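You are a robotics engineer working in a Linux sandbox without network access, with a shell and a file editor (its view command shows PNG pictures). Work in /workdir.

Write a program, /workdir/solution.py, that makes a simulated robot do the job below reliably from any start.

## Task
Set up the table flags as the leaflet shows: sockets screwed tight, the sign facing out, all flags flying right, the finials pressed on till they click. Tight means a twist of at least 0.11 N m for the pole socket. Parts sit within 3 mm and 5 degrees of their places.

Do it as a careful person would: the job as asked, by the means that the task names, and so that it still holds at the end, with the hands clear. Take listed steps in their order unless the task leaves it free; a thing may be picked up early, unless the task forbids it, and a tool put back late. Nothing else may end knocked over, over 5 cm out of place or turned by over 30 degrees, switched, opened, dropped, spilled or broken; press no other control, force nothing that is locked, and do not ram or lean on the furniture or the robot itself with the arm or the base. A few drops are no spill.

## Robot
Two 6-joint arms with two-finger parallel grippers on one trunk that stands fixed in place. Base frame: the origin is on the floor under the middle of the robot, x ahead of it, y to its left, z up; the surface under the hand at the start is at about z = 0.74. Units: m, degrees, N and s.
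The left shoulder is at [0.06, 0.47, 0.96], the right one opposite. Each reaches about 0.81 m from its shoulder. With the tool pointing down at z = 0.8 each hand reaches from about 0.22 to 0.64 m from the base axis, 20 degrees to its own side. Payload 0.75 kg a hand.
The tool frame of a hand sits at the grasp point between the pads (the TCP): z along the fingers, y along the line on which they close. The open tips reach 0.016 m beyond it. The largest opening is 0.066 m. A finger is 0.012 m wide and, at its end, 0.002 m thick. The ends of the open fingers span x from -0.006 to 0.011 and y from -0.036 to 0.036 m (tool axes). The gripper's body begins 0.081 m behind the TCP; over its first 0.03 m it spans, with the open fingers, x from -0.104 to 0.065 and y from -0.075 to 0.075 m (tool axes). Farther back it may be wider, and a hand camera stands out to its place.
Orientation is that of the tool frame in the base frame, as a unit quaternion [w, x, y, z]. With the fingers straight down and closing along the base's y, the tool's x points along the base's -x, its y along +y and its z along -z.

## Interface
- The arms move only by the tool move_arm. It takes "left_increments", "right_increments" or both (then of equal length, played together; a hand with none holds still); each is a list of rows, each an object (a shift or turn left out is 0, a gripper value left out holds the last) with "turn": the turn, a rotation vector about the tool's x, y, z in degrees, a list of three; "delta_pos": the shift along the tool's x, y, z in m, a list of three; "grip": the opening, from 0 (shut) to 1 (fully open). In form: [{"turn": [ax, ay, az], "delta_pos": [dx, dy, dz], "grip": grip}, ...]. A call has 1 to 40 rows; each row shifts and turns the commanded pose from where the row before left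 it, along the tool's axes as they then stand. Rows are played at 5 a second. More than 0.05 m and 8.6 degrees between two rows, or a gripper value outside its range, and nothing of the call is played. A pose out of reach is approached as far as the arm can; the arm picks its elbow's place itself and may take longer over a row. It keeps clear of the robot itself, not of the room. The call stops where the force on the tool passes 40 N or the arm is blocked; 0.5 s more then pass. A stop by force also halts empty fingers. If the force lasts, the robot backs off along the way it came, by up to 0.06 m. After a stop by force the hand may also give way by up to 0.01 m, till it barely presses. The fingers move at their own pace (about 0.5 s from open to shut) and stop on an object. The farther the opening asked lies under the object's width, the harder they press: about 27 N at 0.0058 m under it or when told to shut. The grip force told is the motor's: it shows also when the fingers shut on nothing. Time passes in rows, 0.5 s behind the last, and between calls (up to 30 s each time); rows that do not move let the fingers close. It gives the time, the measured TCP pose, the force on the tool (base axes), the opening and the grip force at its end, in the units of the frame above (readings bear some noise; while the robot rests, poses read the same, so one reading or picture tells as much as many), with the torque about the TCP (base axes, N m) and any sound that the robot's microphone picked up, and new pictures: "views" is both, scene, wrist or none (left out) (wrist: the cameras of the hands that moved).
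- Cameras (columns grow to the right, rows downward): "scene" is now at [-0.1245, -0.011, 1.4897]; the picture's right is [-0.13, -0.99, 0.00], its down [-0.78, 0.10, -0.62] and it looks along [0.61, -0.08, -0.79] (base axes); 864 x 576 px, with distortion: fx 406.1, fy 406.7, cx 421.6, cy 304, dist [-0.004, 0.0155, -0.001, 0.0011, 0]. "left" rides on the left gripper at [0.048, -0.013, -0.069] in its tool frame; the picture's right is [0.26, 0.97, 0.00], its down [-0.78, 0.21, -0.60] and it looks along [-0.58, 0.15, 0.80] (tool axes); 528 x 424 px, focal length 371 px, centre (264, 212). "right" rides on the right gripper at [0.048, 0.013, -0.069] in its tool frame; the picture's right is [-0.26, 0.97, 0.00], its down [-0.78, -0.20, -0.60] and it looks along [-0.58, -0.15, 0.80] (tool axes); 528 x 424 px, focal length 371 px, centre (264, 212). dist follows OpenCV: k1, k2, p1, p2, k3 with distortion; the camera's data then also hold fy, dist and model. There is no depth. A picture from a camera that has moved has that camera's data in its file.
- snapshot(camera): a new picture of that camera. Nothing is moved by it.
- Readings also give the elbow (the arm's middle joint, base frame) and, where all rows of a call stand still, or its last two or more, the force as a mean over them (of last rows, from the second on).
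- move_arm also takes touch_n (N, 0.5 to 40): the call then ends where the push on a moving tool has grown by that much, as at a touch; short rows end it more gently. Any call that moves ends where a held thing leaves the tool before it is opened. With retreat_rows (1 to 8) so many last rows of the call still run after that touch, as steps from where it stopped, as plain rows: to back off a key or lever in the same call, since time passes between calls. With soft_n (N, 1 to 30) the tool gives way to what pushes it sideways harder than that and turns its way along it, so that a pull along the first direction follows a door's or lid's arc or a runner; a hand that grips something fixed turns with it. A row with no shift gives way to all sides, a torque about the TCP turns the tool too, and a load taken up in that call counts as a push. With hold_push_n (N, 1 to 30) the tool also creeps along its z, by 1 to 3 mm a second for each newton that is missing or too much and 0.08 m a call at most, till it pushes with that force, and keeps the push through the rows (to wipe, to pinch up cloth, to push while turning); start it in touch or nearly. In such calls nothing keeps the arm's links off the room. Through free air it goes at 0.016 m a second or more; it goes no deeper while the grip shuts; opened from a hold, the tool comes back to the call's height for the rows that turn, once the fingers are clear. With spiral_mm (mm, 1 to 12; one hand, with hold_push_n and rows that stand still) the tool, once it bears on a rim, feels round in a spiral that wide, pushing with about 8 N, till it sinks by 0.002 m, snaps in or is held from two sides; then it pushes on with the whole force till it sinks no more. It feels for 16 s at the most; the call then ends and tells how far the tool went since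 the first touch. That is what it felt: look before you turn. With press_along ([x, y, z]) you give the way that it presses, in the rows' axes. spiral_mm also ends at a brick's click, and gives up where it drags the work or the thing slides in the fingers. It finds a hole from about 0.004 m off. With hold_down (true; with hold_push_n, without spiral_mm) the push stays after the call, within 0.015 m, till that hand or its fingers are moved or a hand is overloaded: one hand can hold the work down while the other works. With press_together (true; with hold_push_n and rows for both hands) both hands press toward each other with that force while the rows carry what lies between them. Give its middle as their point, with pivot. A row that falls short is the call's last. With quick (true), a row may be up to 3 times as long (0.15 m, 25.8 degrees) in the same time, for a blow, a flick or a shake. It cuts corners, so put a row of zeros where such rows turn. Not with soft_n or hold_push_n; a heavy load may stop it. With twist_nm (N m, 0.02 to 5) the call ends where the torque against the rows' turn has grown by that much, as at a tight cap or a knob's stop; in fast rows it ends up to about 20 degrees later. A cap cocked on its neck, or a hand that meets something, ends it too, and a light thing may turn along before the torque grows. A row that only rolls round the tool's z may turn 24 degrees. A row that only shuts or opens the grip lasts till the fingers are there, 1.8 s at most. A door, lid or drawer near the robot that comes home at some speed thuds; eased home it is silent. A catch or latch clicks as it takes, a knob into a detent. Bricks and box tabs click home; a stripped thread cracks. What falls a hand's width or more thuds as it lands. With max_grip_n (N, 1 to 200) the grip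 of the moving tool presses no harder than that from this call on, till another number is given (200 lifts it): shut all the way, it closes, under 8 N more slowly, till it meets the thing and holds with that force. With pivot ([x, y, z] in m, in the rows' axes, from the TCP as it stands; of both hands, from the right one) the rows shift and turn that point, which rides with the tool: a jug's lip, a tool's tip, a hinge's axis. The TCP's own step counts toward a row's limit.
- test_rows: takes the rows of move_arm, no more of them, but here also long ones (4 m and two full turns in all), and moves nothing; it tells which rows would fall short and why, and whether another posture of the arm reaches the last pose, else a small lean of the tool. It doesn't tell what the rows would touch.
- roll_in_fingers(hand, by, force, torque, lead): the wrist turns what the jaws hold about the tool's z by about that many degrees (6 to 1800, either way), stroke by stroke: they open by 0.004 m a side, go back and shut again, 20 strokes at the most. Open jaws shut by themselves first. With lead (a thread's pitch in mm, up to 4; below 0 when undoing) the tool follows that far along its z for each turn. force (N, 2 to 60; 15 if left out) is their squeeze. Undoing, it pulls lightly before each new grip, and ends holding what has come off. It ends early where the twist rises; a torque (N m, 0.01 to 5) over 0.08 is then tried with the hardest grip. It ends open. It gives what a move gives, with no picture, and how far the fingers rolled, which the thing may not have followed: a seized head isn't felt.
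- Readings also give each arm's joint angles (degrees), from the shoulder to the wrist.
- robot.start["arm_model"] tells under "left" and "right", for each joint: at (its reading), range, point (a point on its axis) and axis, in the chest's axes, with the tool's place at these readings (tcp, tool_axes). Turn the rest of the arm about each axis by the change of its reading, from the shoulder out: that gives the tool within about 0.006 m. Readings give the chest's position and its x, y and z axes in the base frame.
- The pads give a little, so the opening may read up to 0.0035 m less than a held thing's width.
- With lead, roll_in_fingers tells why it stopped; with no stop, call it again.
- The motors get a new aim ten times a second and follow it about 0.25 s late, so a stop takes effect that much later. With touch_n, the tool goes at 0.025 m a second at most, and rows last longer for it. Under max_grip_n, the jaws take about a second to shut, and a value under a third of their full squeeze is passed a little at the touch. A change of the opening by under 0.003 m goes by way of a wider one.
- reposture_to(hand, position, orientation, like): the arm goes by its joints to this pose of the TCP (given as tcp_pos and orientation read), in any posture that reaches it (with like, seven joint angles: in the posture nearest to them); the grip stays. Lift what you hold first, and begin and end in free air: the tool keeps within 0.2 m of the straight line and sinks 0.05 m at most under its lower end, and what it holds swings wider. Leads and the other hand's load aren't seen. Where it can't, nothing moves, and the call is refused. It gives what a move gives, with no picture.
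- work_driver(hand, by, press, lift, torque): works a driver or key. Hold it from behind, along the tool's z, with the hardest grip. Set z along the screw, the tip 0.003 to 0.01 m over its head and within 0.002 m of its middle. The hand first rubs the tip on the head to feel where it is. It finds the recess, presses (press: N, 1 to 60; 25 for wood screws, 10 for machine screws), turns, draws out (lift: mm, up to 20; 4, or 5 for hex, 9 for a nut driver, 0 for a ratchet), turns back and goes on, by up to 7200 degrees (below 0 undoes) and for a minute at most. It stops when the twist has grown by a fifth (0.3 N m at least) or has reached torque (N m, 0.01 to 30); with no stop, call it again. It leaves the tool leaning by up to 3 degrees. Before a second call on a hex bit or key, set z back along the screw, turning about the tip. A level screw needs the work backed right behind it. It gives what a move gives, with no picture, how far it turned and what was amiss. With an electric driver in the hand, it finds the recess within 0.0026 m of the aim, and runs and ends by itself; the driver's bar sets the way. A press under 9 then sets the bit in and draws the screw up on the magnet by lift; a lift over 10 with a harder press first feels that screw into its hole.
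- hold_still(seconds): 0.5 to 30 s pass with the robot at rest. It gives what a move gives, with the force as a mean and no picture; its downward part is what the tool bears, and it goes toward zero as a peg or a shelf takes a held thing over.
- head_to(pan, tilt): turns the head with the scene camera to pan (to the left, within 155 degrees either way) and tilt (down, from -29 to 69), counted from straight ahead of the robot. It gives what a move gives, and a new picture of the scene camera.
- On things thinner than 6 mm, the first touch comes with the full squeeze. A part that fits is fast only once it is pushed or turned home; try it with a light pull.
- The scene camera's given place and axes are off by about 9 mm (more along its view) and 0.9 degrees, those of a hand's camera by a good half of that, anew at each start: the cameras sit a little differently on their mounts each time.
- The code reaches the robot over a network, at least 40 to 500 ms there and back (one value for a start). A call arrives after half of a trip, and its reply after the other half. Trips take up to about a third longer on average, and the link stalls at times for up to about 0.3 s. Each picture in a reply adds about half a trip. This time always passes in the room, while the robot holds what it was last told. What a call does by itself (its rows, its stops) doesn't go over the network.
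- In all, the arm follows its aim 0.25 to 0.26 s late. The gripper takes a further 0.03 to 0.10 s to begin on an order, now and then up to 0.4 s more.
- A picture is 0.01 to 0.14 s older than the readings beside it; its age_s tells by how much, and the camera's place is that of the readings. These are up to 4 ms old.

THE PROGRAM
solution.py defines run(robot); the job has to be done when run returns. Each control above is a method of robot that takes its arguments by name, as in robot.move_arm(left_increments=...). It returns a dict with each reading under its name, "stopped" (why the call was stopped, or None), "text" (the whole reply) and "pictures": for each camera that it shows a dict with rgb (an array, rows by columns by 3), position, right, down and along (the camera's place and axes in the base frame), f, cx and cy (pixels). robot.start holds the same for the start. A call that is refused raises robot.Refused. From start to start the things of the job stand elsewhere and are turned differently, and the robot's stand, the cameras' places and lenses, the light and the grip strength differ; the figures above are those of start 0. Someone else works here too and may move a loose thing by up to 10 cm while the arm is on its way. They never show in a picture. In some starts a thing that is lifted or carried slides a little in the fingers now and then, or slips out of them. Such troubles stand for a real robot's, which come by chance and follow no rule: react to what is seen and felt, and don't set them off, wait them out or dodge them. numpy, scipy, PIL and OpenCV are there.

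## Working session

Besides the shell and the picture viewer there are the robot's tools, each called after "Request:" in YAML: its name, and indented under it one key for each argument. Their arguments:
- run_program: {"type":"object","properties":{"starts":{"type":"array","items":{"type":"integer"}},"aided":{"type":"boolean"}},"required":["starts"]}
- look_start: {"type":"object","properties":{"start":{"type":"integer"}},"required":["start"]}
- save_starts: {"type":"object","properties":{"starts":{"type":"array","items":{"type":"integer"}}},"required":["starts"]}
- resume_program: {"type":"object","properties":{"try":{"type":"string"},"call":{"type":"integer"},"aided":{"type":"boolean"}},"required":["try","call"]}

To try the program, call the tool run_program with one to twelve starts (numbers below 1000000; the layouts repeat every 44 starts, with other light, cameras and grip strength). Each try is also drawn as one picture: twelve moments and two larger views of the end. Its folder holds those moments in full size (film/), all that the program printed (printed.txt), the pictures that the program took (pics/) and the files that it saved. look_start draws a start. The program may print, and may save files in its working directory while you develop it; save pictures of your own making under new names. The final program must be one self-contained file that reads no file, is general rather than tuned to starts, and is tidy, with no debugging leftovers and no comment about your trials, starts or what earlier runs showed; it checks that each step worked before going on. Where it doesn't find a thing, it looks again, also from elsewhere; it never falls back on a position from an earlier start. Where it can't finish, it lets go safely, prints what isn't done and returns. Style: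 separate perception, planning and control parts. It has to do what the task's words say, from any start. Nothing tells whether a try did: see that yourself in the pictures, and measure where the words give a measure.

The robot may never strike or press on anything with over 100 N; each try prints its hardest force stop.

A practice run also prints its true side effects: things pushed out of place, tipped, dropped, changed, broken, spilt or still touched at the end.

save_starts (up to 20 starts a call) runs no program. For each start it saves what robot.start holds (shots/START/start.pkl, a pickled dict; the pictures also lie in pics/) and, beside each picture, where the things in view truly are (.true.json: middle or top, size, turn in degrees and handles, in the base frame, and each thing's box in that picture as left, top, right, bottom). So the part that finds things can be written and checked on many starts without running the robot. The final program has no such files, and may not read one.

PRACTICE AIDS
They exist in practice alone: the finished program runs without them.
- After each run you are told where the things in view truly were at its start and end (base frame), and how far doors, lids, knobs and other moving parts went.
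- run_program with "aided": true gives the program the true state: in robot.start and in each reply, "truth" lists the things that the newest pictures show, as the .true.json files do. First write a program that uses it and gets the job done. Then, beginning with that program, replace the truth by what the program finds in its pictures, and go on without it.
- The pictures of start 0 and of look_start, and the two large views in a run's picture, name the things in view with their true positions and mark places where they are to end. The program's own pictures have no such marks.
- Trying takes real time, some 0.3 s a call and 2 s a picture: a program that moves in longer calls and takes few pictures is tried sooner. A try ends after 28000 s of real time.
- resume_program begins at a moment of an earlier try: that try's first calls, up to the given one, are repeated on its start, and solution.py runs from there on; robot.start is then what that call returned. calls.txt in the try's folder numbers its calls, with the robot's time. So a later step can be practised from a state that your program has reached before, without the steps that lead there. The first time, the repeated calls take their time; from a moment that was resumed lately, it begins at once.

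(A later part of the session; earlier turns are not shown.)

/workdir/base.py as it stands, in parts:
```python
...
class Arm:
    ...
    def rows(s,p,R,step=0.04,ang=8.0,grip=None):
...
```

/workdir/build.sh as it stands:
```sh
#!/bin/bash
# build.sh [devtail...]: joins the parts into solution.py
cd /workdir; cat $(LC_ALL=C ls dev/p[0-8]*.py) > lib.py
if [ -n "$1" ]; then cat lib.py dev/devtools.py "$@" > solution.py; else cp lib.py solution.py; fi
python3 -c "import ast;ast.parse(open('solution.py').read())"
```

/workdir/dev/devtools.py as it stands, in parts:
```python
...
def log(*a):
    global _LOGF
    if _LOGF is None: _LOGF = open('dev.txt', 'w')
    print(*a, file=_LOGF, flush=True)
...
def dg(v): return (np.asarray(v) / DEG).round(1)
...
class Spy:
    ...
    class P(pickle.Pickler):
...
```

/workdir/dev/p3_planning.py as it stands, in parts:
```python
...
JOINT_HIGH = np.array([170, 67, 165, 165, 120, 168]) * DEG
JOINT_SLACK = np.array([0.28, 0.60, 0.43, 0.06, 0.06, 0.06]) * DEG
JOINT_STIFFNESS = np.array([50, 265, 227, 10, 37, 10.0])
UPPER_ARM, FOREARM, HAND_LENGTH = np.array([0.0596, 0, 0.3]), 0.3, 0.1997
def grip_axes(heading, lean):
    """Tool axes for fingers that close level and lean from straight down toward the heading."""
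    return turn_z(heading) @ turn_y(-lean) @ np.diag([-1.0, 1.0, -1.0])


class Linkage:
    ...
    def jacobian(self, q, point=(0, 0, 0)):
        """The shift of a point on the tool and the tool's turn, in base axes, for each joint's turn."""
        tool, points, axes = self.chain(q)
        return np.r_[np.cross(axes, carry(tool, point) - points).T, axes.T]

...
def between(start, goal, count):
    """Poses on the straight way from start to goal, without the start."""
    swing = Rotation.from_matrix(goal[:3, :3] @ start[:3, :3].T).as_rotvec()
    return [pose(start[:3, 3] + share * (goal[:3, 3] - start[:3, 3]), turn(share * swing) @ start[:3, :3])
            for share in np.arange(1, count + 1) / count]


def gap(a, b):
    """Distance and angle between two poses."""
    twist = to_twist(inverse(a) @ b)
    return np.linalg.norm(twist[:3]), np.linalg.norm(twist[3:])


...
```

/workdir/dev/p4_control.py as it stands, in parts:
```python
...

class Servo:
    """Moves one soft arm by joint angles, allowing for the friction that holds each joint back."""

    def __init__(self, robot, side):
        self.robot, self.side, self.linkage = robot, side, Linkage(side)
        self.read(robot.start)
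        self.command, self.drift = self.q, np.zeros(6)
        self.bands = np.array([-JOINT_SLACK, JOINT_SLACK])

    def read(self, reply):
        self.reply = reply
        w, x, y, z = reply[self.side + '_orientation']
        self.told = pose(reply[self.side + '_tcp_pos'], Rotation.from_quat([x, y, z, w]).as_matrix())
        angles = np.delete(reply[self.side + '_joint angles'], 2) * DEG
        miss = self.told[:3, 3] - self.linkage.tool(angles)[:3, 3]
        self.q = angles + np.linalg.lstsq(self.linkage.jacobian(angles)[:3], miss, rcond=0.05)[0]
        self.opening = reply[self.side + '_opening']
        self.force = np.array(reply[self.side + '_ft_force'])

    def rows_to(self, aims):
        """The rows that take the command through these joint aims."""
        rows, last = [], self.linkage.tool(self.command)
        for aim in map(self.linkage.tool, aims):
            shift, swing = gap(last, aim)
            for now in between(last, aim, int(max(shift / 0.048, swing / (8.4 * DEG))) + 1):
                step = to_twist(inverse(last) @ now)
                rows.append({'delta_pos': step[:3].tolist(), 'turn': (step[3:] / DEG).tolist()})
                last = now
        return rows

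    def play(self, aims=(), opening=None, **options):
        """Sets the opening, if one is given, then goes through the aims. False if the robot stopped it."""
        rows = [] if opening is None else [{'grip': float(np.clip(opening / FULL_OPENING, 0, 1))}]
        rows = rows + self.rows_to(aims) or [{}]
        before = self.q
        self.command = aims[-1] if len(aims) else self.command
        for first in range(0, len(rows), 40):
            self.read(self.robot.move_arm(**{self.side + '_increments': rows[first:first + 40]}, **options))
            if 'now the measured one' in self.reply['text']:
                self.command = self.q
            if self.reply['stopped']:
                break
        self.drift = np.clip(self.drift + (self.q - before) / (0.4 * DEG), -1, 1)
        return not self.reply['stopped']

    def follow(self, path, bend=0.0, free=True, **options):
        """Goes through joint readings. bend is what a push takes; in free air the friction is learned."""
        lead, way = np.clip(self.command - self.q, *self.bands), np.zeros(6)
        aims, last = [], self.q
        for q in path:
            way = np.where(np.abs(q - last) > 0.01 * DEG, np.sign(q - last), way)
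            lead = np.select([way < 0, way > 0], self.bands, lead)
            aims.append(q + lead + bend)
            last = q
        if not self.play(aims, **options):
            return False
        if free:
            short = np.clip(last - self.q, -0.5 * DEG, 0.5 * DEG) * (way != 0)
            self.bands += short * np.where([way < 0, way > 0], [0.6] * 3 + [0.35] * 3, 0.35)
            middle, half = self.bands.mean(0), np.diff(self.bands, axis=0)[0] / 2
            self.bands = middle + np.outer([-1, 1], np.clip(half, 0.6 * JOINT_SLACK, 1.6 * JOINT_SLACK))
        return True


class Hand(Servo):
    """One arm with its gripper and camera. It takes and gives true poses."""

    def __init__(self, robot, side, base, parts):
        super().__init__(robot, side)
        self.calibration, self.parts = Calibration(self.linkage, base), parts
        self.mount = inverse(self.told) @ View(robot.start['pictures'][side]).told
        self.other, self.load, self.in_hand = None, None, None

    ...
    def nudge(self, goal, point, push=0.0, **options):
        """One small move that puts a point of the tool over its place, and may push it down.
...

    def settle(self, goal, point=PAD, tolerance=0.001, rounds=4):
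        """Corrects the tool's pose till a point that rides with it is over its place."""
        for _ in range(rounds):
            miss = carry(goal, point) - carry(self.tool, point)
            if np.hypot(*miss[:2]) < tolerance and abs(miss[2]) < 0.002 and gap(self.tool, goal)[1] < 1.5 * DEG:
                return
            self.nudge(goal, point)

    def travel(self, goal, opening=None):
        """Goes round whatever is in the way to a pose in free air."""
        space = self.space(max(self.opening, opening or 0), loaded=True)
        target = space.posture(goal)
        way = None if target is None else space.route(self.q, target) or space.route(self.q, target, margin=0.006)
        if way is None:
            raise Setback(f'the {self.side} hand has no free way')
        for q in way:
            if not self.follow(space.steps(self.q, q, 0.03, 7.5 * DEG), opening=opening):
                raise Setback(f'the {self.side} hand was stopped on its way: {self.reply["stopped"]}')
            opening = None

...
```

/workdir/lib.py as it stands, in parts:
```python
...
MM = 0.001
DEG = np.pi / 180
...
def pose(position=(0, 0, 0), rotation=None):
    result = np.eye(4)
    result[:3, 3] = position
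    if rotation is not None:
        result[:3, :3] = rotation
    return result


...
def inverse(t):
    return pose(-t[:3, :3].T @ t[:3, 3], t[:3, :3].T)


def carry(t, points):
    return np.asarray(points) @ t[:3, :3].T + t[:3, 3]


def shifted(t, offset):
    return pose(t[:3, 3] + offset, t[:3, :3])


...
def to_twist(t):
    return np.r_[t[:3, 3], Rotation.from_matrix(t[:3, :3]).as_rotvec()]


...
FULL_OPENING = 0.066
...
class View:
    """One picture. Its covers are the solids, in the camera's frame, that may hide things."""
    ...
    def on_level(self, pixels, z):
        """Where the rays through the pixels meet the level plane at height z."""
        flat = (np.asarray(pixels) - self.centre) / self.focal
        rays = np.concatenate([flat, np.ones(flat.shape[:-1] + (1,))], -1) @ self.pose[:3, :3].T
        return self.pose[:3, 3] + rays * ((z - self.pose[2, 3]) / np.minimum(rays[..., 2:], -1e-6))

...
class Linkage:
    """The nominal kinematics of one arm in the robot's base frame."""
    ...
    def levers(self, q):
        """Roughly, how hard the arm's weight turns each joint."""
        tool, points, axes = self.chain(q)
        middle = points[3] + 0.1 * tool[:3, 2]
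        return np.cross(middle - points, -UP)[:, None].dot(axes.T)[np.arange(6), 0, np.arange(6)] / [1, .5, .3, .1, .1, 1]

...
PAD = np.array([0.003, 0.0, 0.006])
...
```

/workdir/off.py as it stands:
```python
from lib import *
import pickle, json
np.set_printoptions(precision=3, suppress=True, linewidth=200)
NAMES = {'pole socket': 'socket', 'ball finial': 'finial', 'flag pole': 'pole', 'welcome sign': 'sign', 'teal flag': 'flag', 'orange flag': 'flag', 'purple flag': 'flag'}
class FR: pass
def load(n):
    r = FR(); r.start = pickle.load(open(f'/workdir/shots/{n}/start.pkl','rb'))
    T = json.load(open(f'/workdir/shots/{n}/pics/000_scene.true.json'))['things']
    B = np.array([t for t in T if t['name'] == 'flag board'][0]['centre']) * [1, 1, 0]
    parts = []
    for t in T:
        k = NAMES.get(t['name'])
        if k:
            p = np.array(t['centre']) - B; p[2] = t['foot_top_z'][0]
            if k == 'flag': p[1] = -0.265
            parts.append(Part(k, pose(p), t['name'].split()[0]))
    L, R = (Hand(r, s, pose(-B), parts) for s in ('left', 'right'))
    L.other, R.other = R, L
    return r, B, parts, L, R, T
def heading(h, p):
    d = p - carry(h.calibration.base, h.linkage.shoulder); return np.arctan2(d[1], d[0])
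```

```bash
cd /workdir; for s in 6 11 12 13; do stat -c '%y' runs/021_start$s/solution.py runs/021_start$s/dev.txt | cut -c12-19 | tr '\n' ' '; echo; done; head -40 runs/021_start6/dev.txt | grep -v "^chest\|^head\|_ft_\|elbow\|_opening\|finger_f"; cat > t.py <<'EOF'
import pickle, numpy as np
np.set_printoptions(precision=2, suppress=True, linewidth=200)
D=180/np.pi
for s in (6,11,12):
    d=pickle.load(open(f'runs/021_start{s}/data.pkl','rb'))
    print('start',s)
    blocks=[]
    for i,e in enumerate(d):
        if e[0]=='far': blocks.append([])
        else: blocks[-1].append((e[0],(e[1]-e[2])*D,(e[2]-d[i-1][2])*D,(e[1]-d[i-1][1])*D))
    for b in blocks:
        for tag in ('n','d'):
            lead=np.array([e[1] for e in b if e[0]==tag]); mv=np.array([e[2] for e in b if e[0]==tag]); 
            out=[]
            for j in range(6):
                p=lead[mv[:,j]>0.3,j]; n=lead[mv[:,j]<-0.3,j]
                out.append('%5.2f(%.2f) %5.2f(%.2f)'%(n.mean(),n.std(),p.mean(),p.std()))
            print(tag,' | '.join(out))
        for tag in ('wn','wd'):
            lead=np.array([e[1] for e in b if e[0]==tag]); mv=np.array([e[2] for e in b if e[0]==tag])
            print('   ',tag,'lead sd',lead.std(0),'big joints moved',mv[:,:3].sum(0))
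EOF
python3 t.py 2>/dev/null
```

```text
14:13:25 14:13:28 
14:13:27 14:13:30 
14:13:26 14:13:29 
14:13:21 14:13:24 
time_s: 1.5
left_tcp_pos: [0.3542, 0.223, 1.0507]
left_orientation: [-0.006, 0.001, 1.0, 0.005]
left_joint angles: [40.0, 5.4, 0.0, 85.1, 0.0, 90.5, 39.9]
right_tcp_pos: [0.3016, -0.3987, 1.0758]
right_orientation: [-0.01, -0.149, 0.989, -0.002]
right_joint angles: [16.5, -19.4, 0.0, 106.9, -0.1, 93.7, -0.6]
[ 16.3 -20.5 107.1   0.   93.4  -0.9] [ 16.5 -19.4 107.   -0.1  93.7  -0.6] [-0.3 -1.2  0.2  0.1 -0.3 -0.3]
time_s: 2.7
left_tcp_pos: [0.3016, 0.3981, 1.0765]
left_orientation: [-0.006, 0.148, 0.989, 0.002]
left_joint angles: [16.7, -19.7, 0.0, 107.1, -0.1, 93.3, -0.4]
right_tcp_pos: [0.3008, -0.3987, 1.0756]
right_orientation: [-0.01, -0.15, 0.989, -0.002]
right_joint angles: [16.5, -19.5, 0.0, 107.1, -0.1, 93.7, -0.7]
start 6
n -0.36(0.10)  0.23(0.08) | -1.12(0.08) -0.14(0.15) | -1.06(0.00) -0.24(0.06) | -0.17(0.21)  0.07(0.11) | -0.25(0.10)  0.19(0.08) | -0.27(0.11)  0.31(0.27)
d -0.22(0.04)  0.32(0.15) | -1.04(0.24) -0.22(0.09) | -0.95(0.12) -0.01(0.11) |  0.10(0.11)  0.08(0.17) | -0.25(0.13) -0.07(0.14) | -0.04(0.20) -0.40(0.14)
    wn lead sd [0.01 0.03 0.02 0.24 0.23 0.25] big joints moved [ 0.41 -0.06 -0.08]
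    wd lead sd [0.02 0.03 0.02 0.24 0.09 0.35] big joints moved [ 0.   -0.03 -0.04]
n -0.11(0.18)  0.27(0.05) | -1.60(0.10) -0.18(0.12) | -0.90(0.08) -0.22(0.13) | -0.03(0.24) -0.05(0.55) | -0.49(0.18) -0.30(0.29) |  0.30(0.37)  0.03(0.30)
d -0.17(0.16)  0.06(0.12) | -1.60(0.12) -0.43(0.06) | -0.94(0.06) -0.23(0.01) |  0.29(0.33) -0.04(0.30) | -0.08(0.03) -0.29(0.21) | -0.23(0.30) -0.69(0.10)
    wn lead sd [0.02 0.08 0.1  0.52 0.17 0.44] big joints moved [-0.09 -0.23  0.26]
    wd lead sd [0.01 0.04 0.02 0.51 0.14 0.59] big joints moved [-0.03 -0.16  0.04]
n -0.37(0.11)  0.24(0.23) | -1.58(0.19) -0.33(0.00) | -0.93(0.12)  0.04(0.04) |  0.13(0.50)  0.45(0.28) | -0.32(0.17) -0.00(0.17) | -0.43(0.64) -0.06(0.37)
d -0.34(0.04)  0.25(0.07) | -1.58(0.06) -0.39(0.07) | -0.84(0.12)  0.01(0.08) |  0.23(0.36)  0.04(0.17) | -0.34(0.16) -0.29(0.18) | -0.09(0.26) -0.31(0.29)
    wn lead sd [0.02 0.02 0.11 0.27 0.14 0.16] big joints moved [-0.02 -0.17 -0.37]
    wd lead sd [0.01 0.04 0.05 0.2  0.13 0.28] big joints moved [ 0.   -0.17 -0.12]
n -0.23(0.03)  0.23(0.04) | -1.64(0.22) -0.47(0.12) | -1.03(0.22) -0.05(0.27) |  2.11(2.41)  1.46(0.41) | -0.02(0.15)  0.27(0.07) | -0.99(0.86) -2.40(2.06)
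d -0.09(0.12)  0.31(0.19) | -1.36(0.16) -0.23(0.15) | -1.19(0.10) -0.21(0.15) |  2.10(1.45)  1.15(1.73) |  0.10(0.26)  0.18(0.18) | -1.03(1.39) -2.53(1.24)
    wn lead sd [0.04 0.04 0.01 0.67 0.13 0.6 ] big joints moved [ 0.17 -0.24 -0.02]
    wd lead sd [0.03 0.04 0.02 1.67 0.14 1.61] big joints moved [ 0.08 -0.1   0.03]
start 11
n -0.23(0.07)  0.40(0.18) | -1.05(0.03) -0.07(0.05) | -1.09(0.00) -0.20(0.11) | -0.27(0.19)  0.18(0.25) | -0.26(0.16)  0.07(0.25) | -0.24(0.15)  0.54(0.32)
d -0.16(0.03)  0.34(0.16) | -1.02(0.13) -0.23(0.07) | -0.93(0.05) -0.17(0.11) | -0.19(0.20)  0.06(0.19) | -0.32(0.07) -0.14(0.06) |  0.01(0.07) -0.40(0.18)
    wn lead sd [0.12 0.03 0.04 0.29 0.14 0.14] big joints moved [ 0.44 -0.09 -0.1 ]
    wd lead sd [0.01 0.03 0.01 0.19 0.12 0.19] big joints moved [-0.04 -0.09  0.  ]
n -0.15(0.12)  0.07(0.20) | -1.81(0.17) -0.21(0.10) | -1.21(0.08) -0.00(0.16) |  0.10(0.52)  0.28(0.81) | -0.33(0.43)  0.11(0.05) | -0.04(0.22) -0.36(0.77)
d -0.15(0.20)  0.14(0.29) | -1.65(0.09) -0.36(0.09) | -1.01(0.20) -0.09(0.20) |  0.32(0.42) -0.20(0.50) | -0.15(0.15) -0.50(0.03) | -0.01(0.49) -0.56(0.54)
    wn lead sd [0.02 0.05 0.08 0.14 0.27 0.09] big joints moved [-0.05 -0.18  0.31]
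    wd lead sd [0.04 0.04 0.02 0.46 0.11 0.51] big joints moved [-0.13 -0.14  0.06]
n -0.46(0.03)  0.02(0.13) | -1.41(0.02) -0.22(0.00) | -0.83(0.16)  0.04(0.04) |  0.05(0.30)  0.59(0.23) | -0.32(0.14)  0.19(0.27) | -0.63(0.22) -0.08(0.53)
d -0.20(0.03)  0.08(0.05) | -1.48(0.06) -0.43(0.02) | -0.84(0.10)  0.05(0.11) |  0.22(0.26)  0.13(0.25) | -0.28(0.16) -0.02(0.12) | -0.65(0.12) -0.25(0.12)
    wn lead sd [0.02 0.02 0.04 0.24 0.19 0.17] big joints moved [-0.04 -0.18 -0.14]
    wd lead sd [0.02 0.04 0.03 0.32 0.11 0.34] big joints moved [-0.01 -0.13 -0.05]
n -0.17(0.07)  0.28(0.11) | -1.29(0.09) -0.07(0.10) | -1.29(0.09) -0.23(0.08) |  0.75(2.82) -1.04(0.16) | -0.01(0.17)  0.29(0.13) |  1.94(0.82) -0.78(2.45)
d -0.11(0.11)  0.18(0.03) | -1.42(0.09) -0.36(0.04) | -1.17(0.09) -0.22(0.05) |  3.20(2.53)  1.08(0.47) | -0.06(0.05)  0.15(0.16) | -1.95(1.45) -3.90(2.13)
    wn lead sd [0.06 0.06 0.01 0.49 0.18 0.44] big joints moved [ 0.21 -0.24 -0.02]
    wd lead sd [0.01 0.03 0.02 1.29 0.1  1.26] big joints moved [-0.01 -0.13  0.06]
start 12
n -0.14(0.08)  0.27(0.08) | -1.06(0.05) -0.10(0.07) | -1.07(0.00)  0.01(0.07) | -0.29(0.10)  0.27(0.13) | -0.37(0.25)  0.08(0.17) |  0.02(0.27)  0.34(0.26)
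d -0.40(0.03)  0.19(0.08) | -0.92(0.12) -0.33(0.02) | -0.96(0.07) -0.12(0.06) | -0.05(0.13)  0.25(0.09) | -0.22(0.17) -0.08(0.22) | -0.36(0.26) -0.53(0.18)
    wn lead sd [0.04 0.03 0.07 0.25 0.17 0.21] big joints moved [ 0.12 -0.07 -0.23]
    wd lead sd [0.02 0.04 0.03 0.14 0.09 0.26] big joints moved [ 0.03 -0.12 -0.07]
n -0.07(0.03)  0.17(0.05) | -1.76(0.08) -0.39(0.10) | -0.77(0.21)  0.06(0.06) | -0.42(0.30)  0.27(0.45) | -0.49(0.16) -0.26(0.13) |  0.38(0.38)  0.08(0.40)
d -0.13(0.12) -0.02(0.06) | -1.68(0.05) -0.34(0.01) | -0.92(0.12) -0.32(0.05) |  0.24(0.38) -0.09(0.46) | -0.18(0.09) -0.22(0.11) |  0.09(0.30) -0.72(0.35)
    wn lead sd [0.01 0.07 0.06 0.48 0.13 0.42] big joints moved [-0.02 -0.22  0.17]
    wd lead sd [0.03 0.04 0.02 0.45 0.16 0.52] big joints moved [-0.12 -0.13  0.02]
n -0.24(0.11)  0.18(0.03) | -1.40(0.08) -0.26(0.12) | -1.03(0.10) -0.16(0.10) |  0.22(0.21)  0.21(0.17) | -0.15(0.09)  0.02(0.25) | -0.08(0.25) -0.32(0.16)
d -0.27(0.12)  0.17(0.08) | -1.45(0.12) -0.57(0.07) | -0.86(0.12) -0.02(0.21) |  0.13(0.24)  0.17(0.22) | -0.21(0.19) -0.17(0.05) | -0.24(0.25) -0.46(0.26)
    wn lead sd [0.02 0.04 0.07 0.24 0.11 0.21] big joints moved [-0.   -0.14 -0.37]
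    wd lead sd [0.02 0.04 0.04 0.31 0.11 0.32] big joints moved [-0.05 -0.15 -0.13]
n -0.21(0.02)  0.20(0.07) | -1.45(0.05) -0.30(0.07) | -1.00(0.09) -0.21(0.08) |  0.93(2.87) -1.25(0.55) | -0.16(0.28)  0.36(0.12) |  1.16(1.13) -2.22(1.66)
d -0.14(0.09)  0.23(0.06) | -1.35(0.05) -0.26(0.03) | -1.12(0.04) -0.29(0.08) |  2.45(1.58)  1.11(1.27) | -0.08(0.12)  0.13(0.12) | -1.52(0.23) -2.77(2.20)
    wn lead sd [0.03 0.05 0.02 1.99 0.18 1.97] big joints moved [ 0.08 -0.17  0.01]
    wd lead sd [0.03 0.02 0.01 1.61 0.13 1.58] big joints moved [ 0.06 -0.09 -0.04]
```

```bash
cd /workdir
cat > t.py <<'EOF'
from lib import *
import pickle
np.set_printoptions(precision=2, suppress=True, linewidth=200)
lk=Linkage('left'); rows=[]
for s in (6,11,12,13):
    d=pickle.load(open(f'runs/021_start{s}/data.pkl','rb'))
    for i,e in enumerate(d):
        if e[0] in 'nd' and i>0: rows.append((e[0]=='d',(e[1]-e[2])/DEG,(e[2]-d[i-1][2])/DEG,lk.levers(e[2]), e[2][4]/DEG))
for dith in (0,1):
  for j in range(6):
    for sg in (-1,1):
        r=[(x[3][j],x[1][j]) for x in rows if x[0]==dith and x[2][j]*sg>0.3 and (x[4]>20 or j<3)]
        a=np.array(r); A=np.c_[np.ones(len(a)),a[:,0]] if j in(1,2,4) else np.ones((len(a),1))
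        c=np.linalg.lstsq(A,a[:,1],rcond=None)[0]
        print(dith,j,sg,c,'lever',a[:,0].min().round(2),a[:,0].max().round(2),'sd',(a[:,1]-A@c).std().round(2))
EOF
python3 t.py
```

```text
0 0 -1 [-0.24] lever 0.0 0.0 sd 0.15
0 0 1 [0.23] lever 0.0 0.0 sd 0.16
0 1 -1 [-0.   -1.83] lever 0.59 0.94 sd 0.17
0 1 1 [ 0.21 -0.54] lever 0.59 0.94 sd 0.17
0 2 -1 [-0.78 -0.21] lever 1.02 1.18 sd 0.21
0 2 1 [-0.25  0.14] lever 0.96 1.16 sd 0.18
0 3 -1 [-0.03] lever -0.01 0.03 sd 0.33
0 3 1 [0.26] lever -0.01 0.01 sd 0.26
0 4 -1 [-0.4   0.32] lever 0.29 0.52 sd 0.17
0 4 1 [0.06 0.03] lever 0.26 0.48 sd 0.23
0 5 -1 [-0.26] lever -0.0 0.0 sd 0.4
0 5 1 [0.17] lever -0.0 0.0 sd 0.4
1 0 -1 [-0.2] lever 0.0 0.0 sd 0.13
1 0 1 [0.21] lever 0.0 0.0 sd 0.15
1 1 -1 [ 0.03 -1.82] lever 0.58 0.94 sd 0.14
1 1 1 [-0.1  -0.29] lever 0.59 0.93 sd 0.12
1 2 -1 [ 0.38 -1.24] lever 0.99 1.18 sd 0.16
1 2 1 [ 0.94 -1.  ] lever 0.96 1.17 sd 0.15
1 3 -1 [0.06] lever -0.01 0.03 sd 0.29
1 3 1 [0.07] lever -0.01 0.01 sd 0.21
1 4 -1 [-0.27  0.04] lever 0.3 0.51 sd 0.18
1 4 1 [ 0.09 -0.61] lever 0.26 0.52 sd 0.15
1 5 -1 [-0.3] lever -0.0 0.0 sd 0.31
1 5 1 [-0.35] lever -0.0 0.0 sd 0.28
```

```bash
cd /workdir && python3 - <<'EOF'
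import re
s=open('dev/p4_control.py').read()
a=s.index('class Servo:'); b=s.index('class Hand(Servo):')
new='''class Servo:
    """Moves one soft arm by joint angles, allowing for the weight and friction that hold each joint back."""

    def __init__(self, robot, side):
        self.robot, self.side, self.linkage = robot, side, Linkage(side)
        self.read(robot.start)
        self.command, self.command_known = self.q, False
        self.drift, self.trim = np.zeros(6), np.zeros((2, 6))

    def read(self, reply):
        self.reply = reply
        w, x, y, z = reply[self.side + '_orientation']
        self.told = pose(reply[self.side + '_tcp_pos'], Rotation.from_quat([x, y, z, w]).as_matrix())
        angles = np.delete(reply[self.side + '_joint angles'], 2) * DEG
        miss = self.told[:3, 3] - self.linkage.tool(angles)[:3, 3]
        self.q = angles + np.linalg.lstsq(self.linkage.jacobian(angles)[:3], miss, rcond=0.05)[0]
        self.opening = reply[self.side + '_opening']
        self.force = np.array(reply[self.side + '_ft_force'])

    def lead(self, q, way):
        """How far each joint's aim must lie from its reading for it to turn this way, or to rest."""
        levers = self.linkage.levers(q)
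        slack = JOINT_SLACK + JOINT_LOADED_SLACK * np.abs(levers)
        return -JOINT_SAG * levers + way * slack + np.select([way < 0, way > 0], self.trim, self.trim.mean(0))

    def rows_to(self, aims):
        """The rows that take the command through these joint aims."""
        rows, last = [], self.linkage.tool(self.command)
        for aim in map(self.linkage.tool, aims):
            shift, swing = gap(last, aim)
            for now in between(last, aim, int(max(shift / 0.048, swing / (8.4 * DEG))) + 1):
                step = to_twist(inverse(last) @ now)
                rows.append({'delta_pos': step[:3].tolist(), 'turn': (step[3:] / DEG).tolist()})
                last = now
        return rows

    def take_in(self, reply):
        before = self.q
        self.read(reply)
        self.drift = np.clip(self.drift + (self.q - before) / (0.4 * DEG), -1, 1)

    def play(self, aims=(), opening=None, **options):
        """Sets the opening, if one is given, then goes through the aims. False if the robot stopped it."""
        rows = [] if opening is None else [{'grip': float(np.clip(opening / FULL_OPENING, 0, 1))}]
        rows = rows + self.rows_to(aims) or [{}]
        self.command = aims[-1] if len(aims) else self.command
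        for first in range(0, len(rows), 40):
            self.take_in(self.robot.move_arm(**{self.side + '_increments': rows[first:first + 40]}, **options))
            if 'now the measured one' in self.reply['text']:
                self.command, self.command_known = self.q, False
            if self.reply['stopped']:
                return False
        return True

    def anchor(self):
        """Rows count from the commanded pose, which is not told; this sets it anew where the arm is."""
        aim = self.q + self.lead(self.q, np.zeros(6))
        tool = self.linkage.tool(aim)
        try:
            self.take_in(self.robot.reposture_to(
                hand=self.side, position=tool[:3, 3].tolist(), like=np.insert(aim / DEG, 2, 0).tolist(),
                orientation=np.roll(Rotation.from_matrix(tool[:3, :3]).as_quat(), 1).tolist()))
            self.command, self.command_known = aim, True
        except self.robot.Refused:
            pass

    def follow(self, path, bend=0.0, free=True, exact=False, **options):
        """Goes through joint readings. bend is what a push takes; in free air the friction is learned.

        The motors ignore the last millimetre of a move; an exact one ends in a small roll that wakes them.
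        """
        aims, last, way = [], self.q, np.zeros(6)
        for q in path:
            way = np.where(np.abs(q - last) > 0.01 * DEG, np.sign(q - last), way)
            aims.append(q + self.lead(q, way) + bend)
            last = q
        if exact:
            aims.insert(-1, aims[-1] + np.array([0, 0, 0, 0, 0, -1.2 * DEG * (way[5] or 1)]))
        if not self.play(aims, **options):
            return False
        if free:
            short = np.clip(last - self.q, -0.3 * DEG, 0.3 * DEG) * (way != 0)
            self.trim = np.clip(0.97 * self.trim + short * np.where([way < 0, way > 0], GAIN[0], GAIN[1]), -0.6 * DEG, 0.6 * DEG)
        return True


GAIN = [0.3, 0.15]
'''
s=s[:a]+new+'\n\n'+s[b:]
s=s.replace('''    def play(self, aims=(), opening=None, **options):
        done = super().play(aims, opening, **options)
        if self.load:
            self.load.pose = self.held
        return done
''','''    def take_in(self, reply):
        super().take_in(reply)
        if self.load:
            self.load.pose = self.held
''')
s=s.replace('''    def settle(self, goal, point=PAD, tolerance=0.001, rounds=4):''','''    def settle(self, goal, point=PAD, tolerance=0.001, rounds=4, exact=True):''').replace("            self.nudge(goal, point)\n","            self.nudge(goal, point, exact=exact)\n")
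s=s.replace('''        space = self.space(max(self.opening, opening or 0), loaded=True)
''','''        if not self.command_known:
            self.anchor()
        space = self.space(max(self.opening, opening or 0), loaded=True)
''')
open('dev/p4_control.py','w').write(s)
s=open('dev/p3_planning.py').read()
s=s.replace("JOINT_SLACK = np.array([0.28, 0.60, 0.43, 0.06, 0.06, 0.06]) * DEG\n","""JOINT_SAG = np.array([0, 1.08, 0.51, 0, 0.4, 0]) * DEG
JOINT_SLACK = np.array([0.21, 0, 0, 0.06, 0.06, 0.3]) * DEG
JOINT_LOADED_SLACK = np.array([0, 0.70, 0.39, 0, 0, 0]) * DEG
""")
open('dev/p3_planning.py','w').write(s)
EOF
cat > dev/x7.py <<'EOF'
def run(robot):
    robot = Spy(robot)
    L, R = (Hand(robot, s, pose([-.45, 0, 0]), []) for s in ('left', 'right'))
    L.other, R.other = R, L
    rng = np.random.default_rng(1)
    for h in (R, L):
        s = -h.linkage.sign
        h.travel(pose([-.15, .40 * s, 1.08], grip_axes(-s * .3, 0))); log(h.command_known, dg(h.command - h.q))
    h = L; data = []
    for p, hd, lean in (((.5, .15, 1.0), -.6, 50), ((.35, .1, .99), -1, 60), ((.6, .1, 1.02), -.6, 70)):
        t0 = pose(np.array(p) - [.45, 0, 0], grip_axes(hd, lean * DEG))
        h.travel(t0); point = PAD + t0[:3, :3].T @ [0, 0, -.04]
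        for k in range(10):
            exact = k % 2
            goal = shifted(t0, rng.normal(0, 1, 3) * [.002, .002, .004])
            out = []
            for i in range(5):
                h.nudge(goal, point, exact=exact)
                m = carry(goal, point) - carry(h.tool, point); out.append(np.r_[m / MM, gap(goal, h.tool)[1] / DEG])
            data.append((exact, out)); log(exact, np.array(out).round(1).tolist())
        log(dg(h.trim))
    pickle.dump(data, open('data.pkl', 'wb'))
EOF
./build.sh dev/x7.py
```

```text
(no output)
```

Request:
run_program:
  starts: [6,11]
  aided: true

```text
start 6: the program crashed; ended at 54 s after 55 calls; force stops 0; side effects: none; picture: runs/022_start6/film.png
truly, at the start (base frame, m): flag pole middle [0.588, 0.18, 0.839], turned -90.0 degrees; teal flag middle [0.438, -0.367, 0.784], turned -90.0 degrees; flag pole middle [0.588, 0.242, 0.839], turned -90.0 degrees; orange flag middle [0.588, -0.368, 0.784], turned -90.0 degrees; flag pole middle [0.588, 0.304, 0.839], turned -90.0 degrees; purple flag middle [0.513, -0.368, 0.784], turned -90.0 degrees; welcome sign middle [0.403, -0.13, 0.766], turned -90.0 degrees; pole socket middle [0.461, 0.188, 0.77], turned 39.0 degrees; ball finial middle [0.33, 0.169, 0.763], turned 132.0 degrees; pole socket middle [0.503, 0.263, 0.77], turned 42.0 degrees; ball finial middle [0.443, 0.232, 0.763], turned -23.0 degrees; pole socket middle [0.519, 0.317, 0.77], turned -113.0 degrees; ball finial middle [0.434, 0.29, 0.763], turned 32.0 degrees; flag board middle [0.488, -0.05, 0.759], turned -90.0 degrees; flag plinth middle [0.548, -0.05, 0.765], turned -90.0 degrees
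truly, at the end (base frame, m): flag pole middle [0.588, 0.18, 0.839], turned -90.0 degrees; teal flag middle [0.438, -0.367, 0.784], turned -90.0 degrees; flag pole middle [0.588, 0.242, 0.839], turned -90.0 degrees; orange flag middle [0.588, -0.368, 0.784], turned -90.0 degrees; flag pole middle [0.588, 0.304, 0.839], turned -90.0 degrees; purple flag middle [0.513, -0.368, 0.784], turned -90.0 degrees; welcome sign middle [0.403, -0.13, 0.766], turned -90.0 degrees; pole socket middle [0.461, 0.188, 0.77], turned 39.0 degrees; ball finial middle [0.33, 0.169, 0.763], turned 132.0 degrees; pole socket middle [0.503, 0.263, 0.77], turned 42.0 degrees; ball finial middle [0.443, 0.232, 0.763], turned -23.0 degrees; pole socket middle [0.519, 0.317, 0.77], turned -113.0 degrees; ball finial middle [0.434, 0.29, 0.763], turned 32.0 degrees; flag plinth middle [0.548, -0.05, 0.765], turned -90.0 degrees; flag board middle [0.488, -0.05, 0.759], turned -90.0 degrees; flag leaflet middle [0.813, -0.055, 0.873], turned -88.0 degrees
Traceback (most recent call last):
  File "solution.py", line 1217, in run
    h.travel(t0); point = PAD + t0[:3, :3].T @ [0, 0, -.04]
    ~~~~~~~~^^^^
  File "solution.py", line 970, in travel
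    raise Setback(f'the {self.side} hand has no free way')
<run_path>.Setback: the left hand has no free way

start 11: the program crashed; ended at 56 s after 55 calls; force stops 0; side effects: none; picture: runs/022_start11/film.png
truly, at the start (base frame, m): flag pole middle [0.538, 0.08, 0.839], turned -90.0 degrees; teal flag middle [0.388, -0.467, 0.784], turned -90.0 degrees; flag pole middle [0.538, 0.142, 0.839], turned -90.0 degrees; orange flag middle [0.538, -0.467, 0.784], turned -90.0 degrees; flag pole middle [0.538, 0.204, 0.839], turned -90.0 degrees; purple flag middle [0.463, -0.467, 0.784], turned -90.0 degrees; welcome sign middle [0.353, -0.23, 0.766], turned -90.0 degrees; pole socket middle [0.491, 0.113, 0.77], turned -32.0 degrees; ball finial middle [0.422, 0.064, 0.763], turned -79.0 degrees; pole socket middle [0.497, 0.168, 0.77], turned -126.0 degrees; ball finial middle [0.412, 0.128, 0.763], turned 92.0 degrees; pole socket middle [0.537, 0.256, 0.77], turned 94.0 degrees; ball finial middle [0.518, 0.325, 0.754], turned -179.0 degrees; flag board middle [0.438, -0.15, 0.759], turned -90.0 degrees; flag plinth middle [0.498, -0.15, 0.765], turned -90.0 degrees
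truly, at the end (base frame, m): flag pole middle [0.538, 0.08, 0.839], turned -90.0 degrees; teal flag middle [0.388, -0.467, 0.784], turned -90.0 degrees; flag pole middle [0.538, 0.142, 0.839], turned -90.0 degrees; orange flag middle [0.538, -0.467, 0.784], turned -90.0 degrees; flag pole middle [0.538, 0.204, 0.839], turned -90.0 degrees; purple flag middle [0.463, -0.467, 0.784], turned -90.0 degrees; welcome sign middle [0.353, -0.23, 0.766], turned -90.0 degrees; pole socket middle [0.491, 0.113, 0.77], turned -32.0 degrees; ball finial middle [0.422, 0.064, 0.763], turned -79.0 degrees; pole socket middle [0.497, 0.168, 0.77], turned -126.0 degrees; ball finial middle [0.412, 0.128, 0.763], turned 92.0 degrees; pole socket middle [0.537, 0.256, 0.77], turned 94.0 degrees; ball finial middle [0.518, 0.325, 0.754], turned -179.0 degrees; flag leaflet middle [0.727, -0.103, 0.873], turned -86.0 degrees; flag plinth middle [0.498, -0.15, 0.765], turned -90.0 degrees; flag board middle [0.438, -0.15, 0.759], turned -90.0 degrees
Traceback (most recent call last):
  File "solution.py", line 1217, in run
    h.travel(t0); point = PAD + t0[:3, :3].T @ [0, 0, -.04]
    ~~~~~~~~^^^^
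  File "solution.py", line 970, in travel
    raise Setback(f'the {self.side} hand has no free way')
<run_path>.Setback: the left hand has no free way
```

```bash
cd /workdir && head -25 runs/022_start6/dev.txt; cat > t.py <<'EOF'
import pickle, glob, sys, numpy as np
np.set_printoptions(precision=2, suppress=True, linewidth=200)
d=sum((pickle.load(open(f,'rb')) for f in glob.glob(f'runs/{sys.argv[1]}_*/data.pkl')),[])
for ex in sorted({e[0] for e in d}):
    a=np.array([e[1] for e in d if e[0]==ex]); h=np.hypot(a[...,0],a[...,1])
    print(ex,'rms xy',np.sqrt((h**2).mean(0)),'z',np.sqrt((a[...,2]**2).mean(0)),'ang',a[...,3].mean(0),'P(<.5 by k)',(np.minimum.accumulate(h,1)<.5).mean(0))
EOF
python3 t.py 022
```

```text
True [-0.5 -1.3  0.3  0.1 -0.3 -0.7]
True [-0.4 -0.9  0.3 -0.  -0.3 -0.3]
0 [[0.7, 2.0, 1.2, 0.5], [0.9, 1.2, -0.6, 0.3], [-1.2, 1.4, -2.1, 0.7], [-1.3, -0.8, -1.1, 0.6], [0.3, -0.2, -0.2, 0.1]]
1 [[-0.0, -0.5, 0.4, 0.3], [0.5, 0.2, 0.4, 0.3], [-0.1, -0.0, -0.1, 0.2], [0.2, -0.6, 0.5, 0.2], [0.4, 0.2, 0.1, 0.5]]
0 [[0.7, -0.2, 0.9, 0.2], [-0.3, 0.3, -1.1, 0.3], [-0.5, 0.2, -1.2, 0.6], [-0.4, 0.2, -1.0, 0.2], [-0.9, -0.2, -0.9, 0.2]]
1 [[-0.3, -0.5, 0.2, 0.1], [0.1, 0.4, -0.3, 0.3], [0.4, -0.1, 0.1, 0.2], [-0.5, -0.3, -0.2, 0.2], [-1.0, -0.5, -0.5, 0.2]]
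0 [[0.3, -0.4, 0.2, 0.4], [0.7, -0.7, 0.6, 0.4], [-0.4, 0.2, -0.6, 0.4], [-1.2, -0.5, -0.9, 0.4], [-1.2, -0.5, -0.9, 0.4]]
1 [[-0.4, -0.4, 0.0, 0.3], [-0.3, -0.3, 0.0, 0.3], [-0.2, -0.3, 0.0, 0.3], [1.3, 0.9, 0.5, 0.4], [-0.2, 0.2, -0.2, 0.2]]
0 [[-0.3, -0.7, -0.3, 0.5], [1.2, 1.0, 0.0, 0.5], [1.2, 1.0, -0.1, 0.5], [1.1, 1.0, -0.1, 0.5], [1.1, 1.0, -0.2, 0.5]]
1 [[0.3, 0.0, -1.9, 0.2], [-0.3, -0.0, 0.0, 0.2], [-0.3, 0.0, 0.1, 0.2], [0.0, 0.8, -0.1, 0.3], [0.2, 0.5, 0.4, 0.5]]
0 [[-1.0, -1.0, -0.3, 0.2], [-0.4, -1.2, 0.3, 0.3], [-0.4, -1.2, 0.2, 0.3], [-0.2, -0.8, 0.1, 0.3], [0.3, -0.6, 0.4, 0.3]]
1 [[-0.6, 0.9, -1.7, 0.5], [-0.2, 0.2, -1.3, 0.5], [0.4, -0.2, -0.4, 0.3], [-0.4, 0.0, -1.0, 0.8], [0.5, -1.3, -0.0, 0.5]]
[[-0.   0.   0.1 -0.1 -0.1 -0.1]
 [ 0.1  0.   0.   0.1 -0.1 -0. ]]
```

```bash
cd /workdir && ls runs/020_start6/dbg | tr '\n' ' '; cat mont.py; python3 mont.py v/a.png 2 0.75 0 runs/020_start6/dbg/010*.jpg runs/020_start6/dbg/012*.jpg runs/020_start6/dbg/018*.jpg runs/020_start6/dbg/031*.jpg
```

```text
001_.jpg 002_.jpg 003_.jpg 004_sign.jpg 005_sign.jpg 006_sign.jpg 007_sign.jpg 008_sign.jpg 009_.jpg 010_.jpg 011_.jpg 012_pole.jpg 013_pole.jpg 014_pole.jpg 015_.jpg 016_.jpg 017_.jpg 018_.jpg 019_.jpg 020_.jpg 021_.jpg 022_.jpg 023_pole.jpg 024_pole.jpg 025_pole.jpg 026_.jpg 027_.jpg 028_.jpg 029_.jpg 030_.jpg 031_.jpg import sys
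from PIL import Image
def mont(files,out,cols=2,scale=1.0,rot=False):
    ims=[Image.open(f).convert('RGB') if isinstance(f,str) else f for f in files]
    if rot: ims=[i.rotate(180) for i in ims]
    ims=[i.resize((int(i.width*scale),int(i.height*scale)),Image.LANCZOS) for i in ims]
    w=max(i.width for i in ims);h=max(i.height for i in ims)
    M=Image.new('RGB',(w*cols,h*((len(ims)+cols-1)//cols)))
    for k,i in enumerate(ims): M.paste(i,(k%cols*w,k//cols*h))
    M.save(out)
if __name__=='__main__':
    mont(sys.argv[5:],sys.argv[1],int(sys.argv[2]),float(sys.argv[3]),sys.argv[4]=='1')
```

View /workdir/v/a.png

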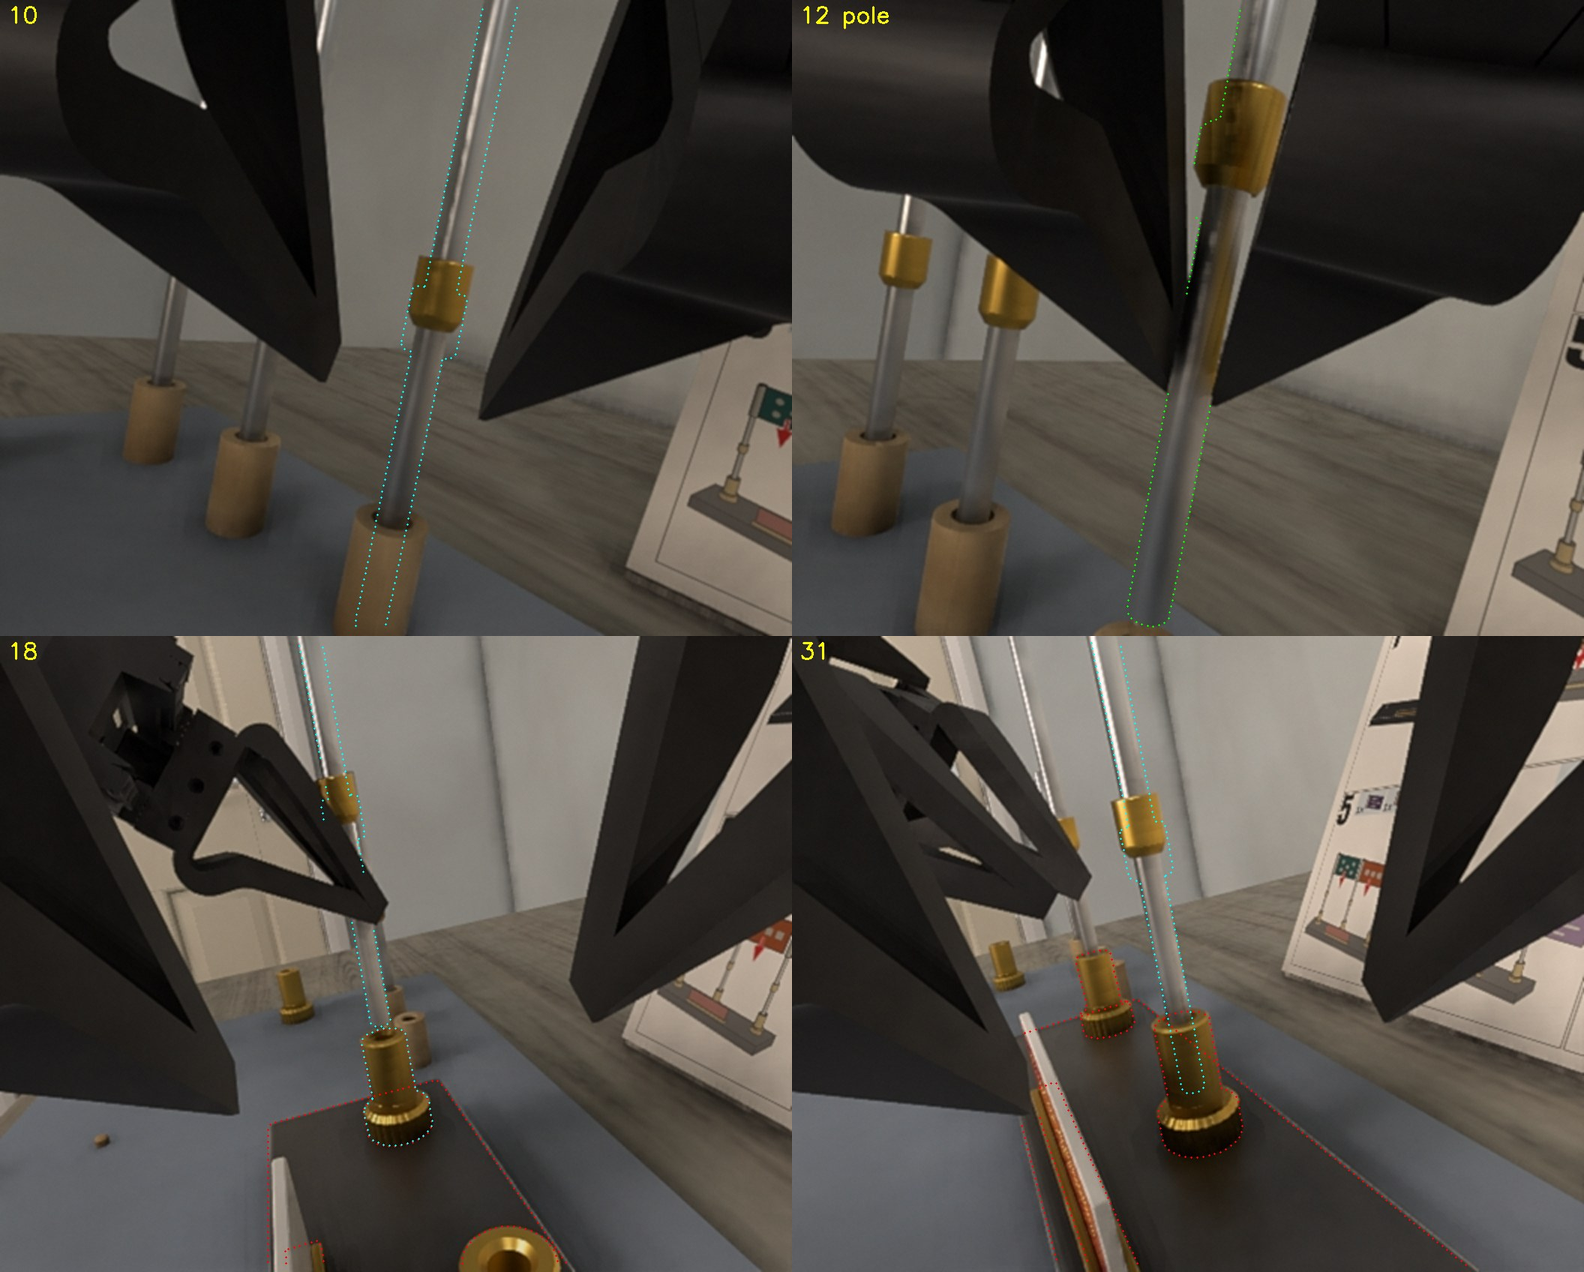

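View /workdir/runs/020_start6/film.png

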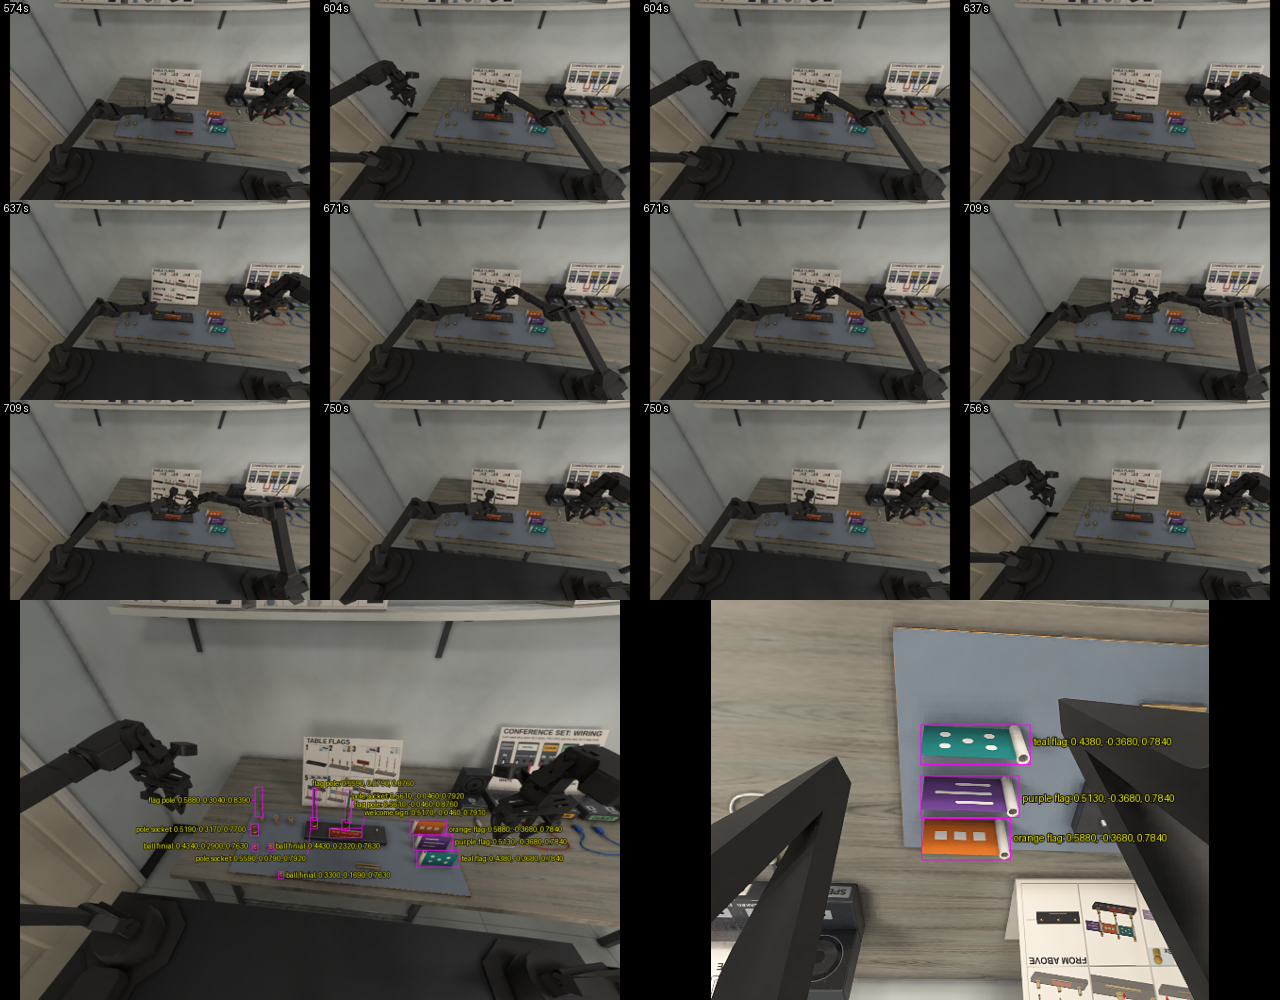

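```bash
cd /workdir && cat > t.py <<'EOF'
from off import *
for n in (0,6,11):
    r,B,parts,L,R,T=load(n); v=View(r.start['pictures']['scene'])
    if n==0:
        for z in (0.80,0.833): print(z,v.on_level(np.array([[170,422],[430,400],[600,385],[100,430]]),z))
import json
for n in (4,8,16,26,29,31,40,41,42,43):
    T=json.load(open(f'/workdir/shots/{n}/pics/000_scene.true.json'))['things']
    B=np.array([t for t in T if t['name'] == 'flag board'][0]['centre'])
    print(n,B[:2],[(t['name'],np.round(np.array(t['centre'])-B*[1,1,0],3).tolist(),t['tilt'],t['yaw'],t['foot_top_z']) for t in T if t['tilt']>5])
EOF
python3 t.py; ls runs/020_start6/pics | head -5; cat runs/020_start6/calls.txt | tail -3
```

```text
0.8 [[ 0.21   0.389  0.8  ]
 [ 0.19  -0.07   0.8  ]
 [ 0.178 -0.389  0.8  ]
 [ 0.212  0.506  0.8  ]]
0.833 [[ 0.194  0.37   0.833]
 [ 0.175 -0.067  0.833]
 [ 0.163 -0.371  0.833]
 [ 0.195  0.482  0.833]]
4 [0.438 0.   ] [('ball finial', [-0.031, 0.424, 0.748], 87, 169.0, [0.737, 0.759])]
8 [ 0.538 -0.05 ] [('ball finial', [-0.053, 0.423, 0.751], 113, 17.0, [0.734, 0.767])]
16 [ 0.438 -0.15 ] [('pole socket', [0.017, 0.454, 0.752], 97, -7.0, [0.731, 0.773])]
26 [0.438 0.05 ] [('pole socket', [-0.015, 0.448, 0.752], 97, 2.0, [0.736, 0.768])]
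29 [0.488 0.   ] [('ball finial', [-0.096, 0.424, 0.748], 88, -176.0, [0.737, 0.76])]
31 [ 0.438 -0.1  ] [('ball finial', [-0.175, 0.339, 0.748], 86, 86.0, [0.735, 0.761])]
40 [0.488 0.   ] [('ball finial', [-0.066, 0.424, 0.748], 86, -3.0, [0.736, 0.761])]
41 [ 0.438 -0.05 ] [('ball finial', [-0.171, 0.334, 0.751], 116, -37.0, [0.735, 0.767])]
42 [ 0.538 -0.05 ] [('ball finial', [-0.174, 0.17, 0.748], 88, 91.0, [0.736, 0.76])]
43 [ 0.488 -0.1  ] [('ball finial', [-0.173, 0.32, 0.751], 114, -39.0, [0.735, 0.767])]
432_left.json
432_left.png
433_left.json
433_left.png
437_right.json
531 749.8 s move_arm
532 751.1 s move_arm
533 756.2 s move_arm
```

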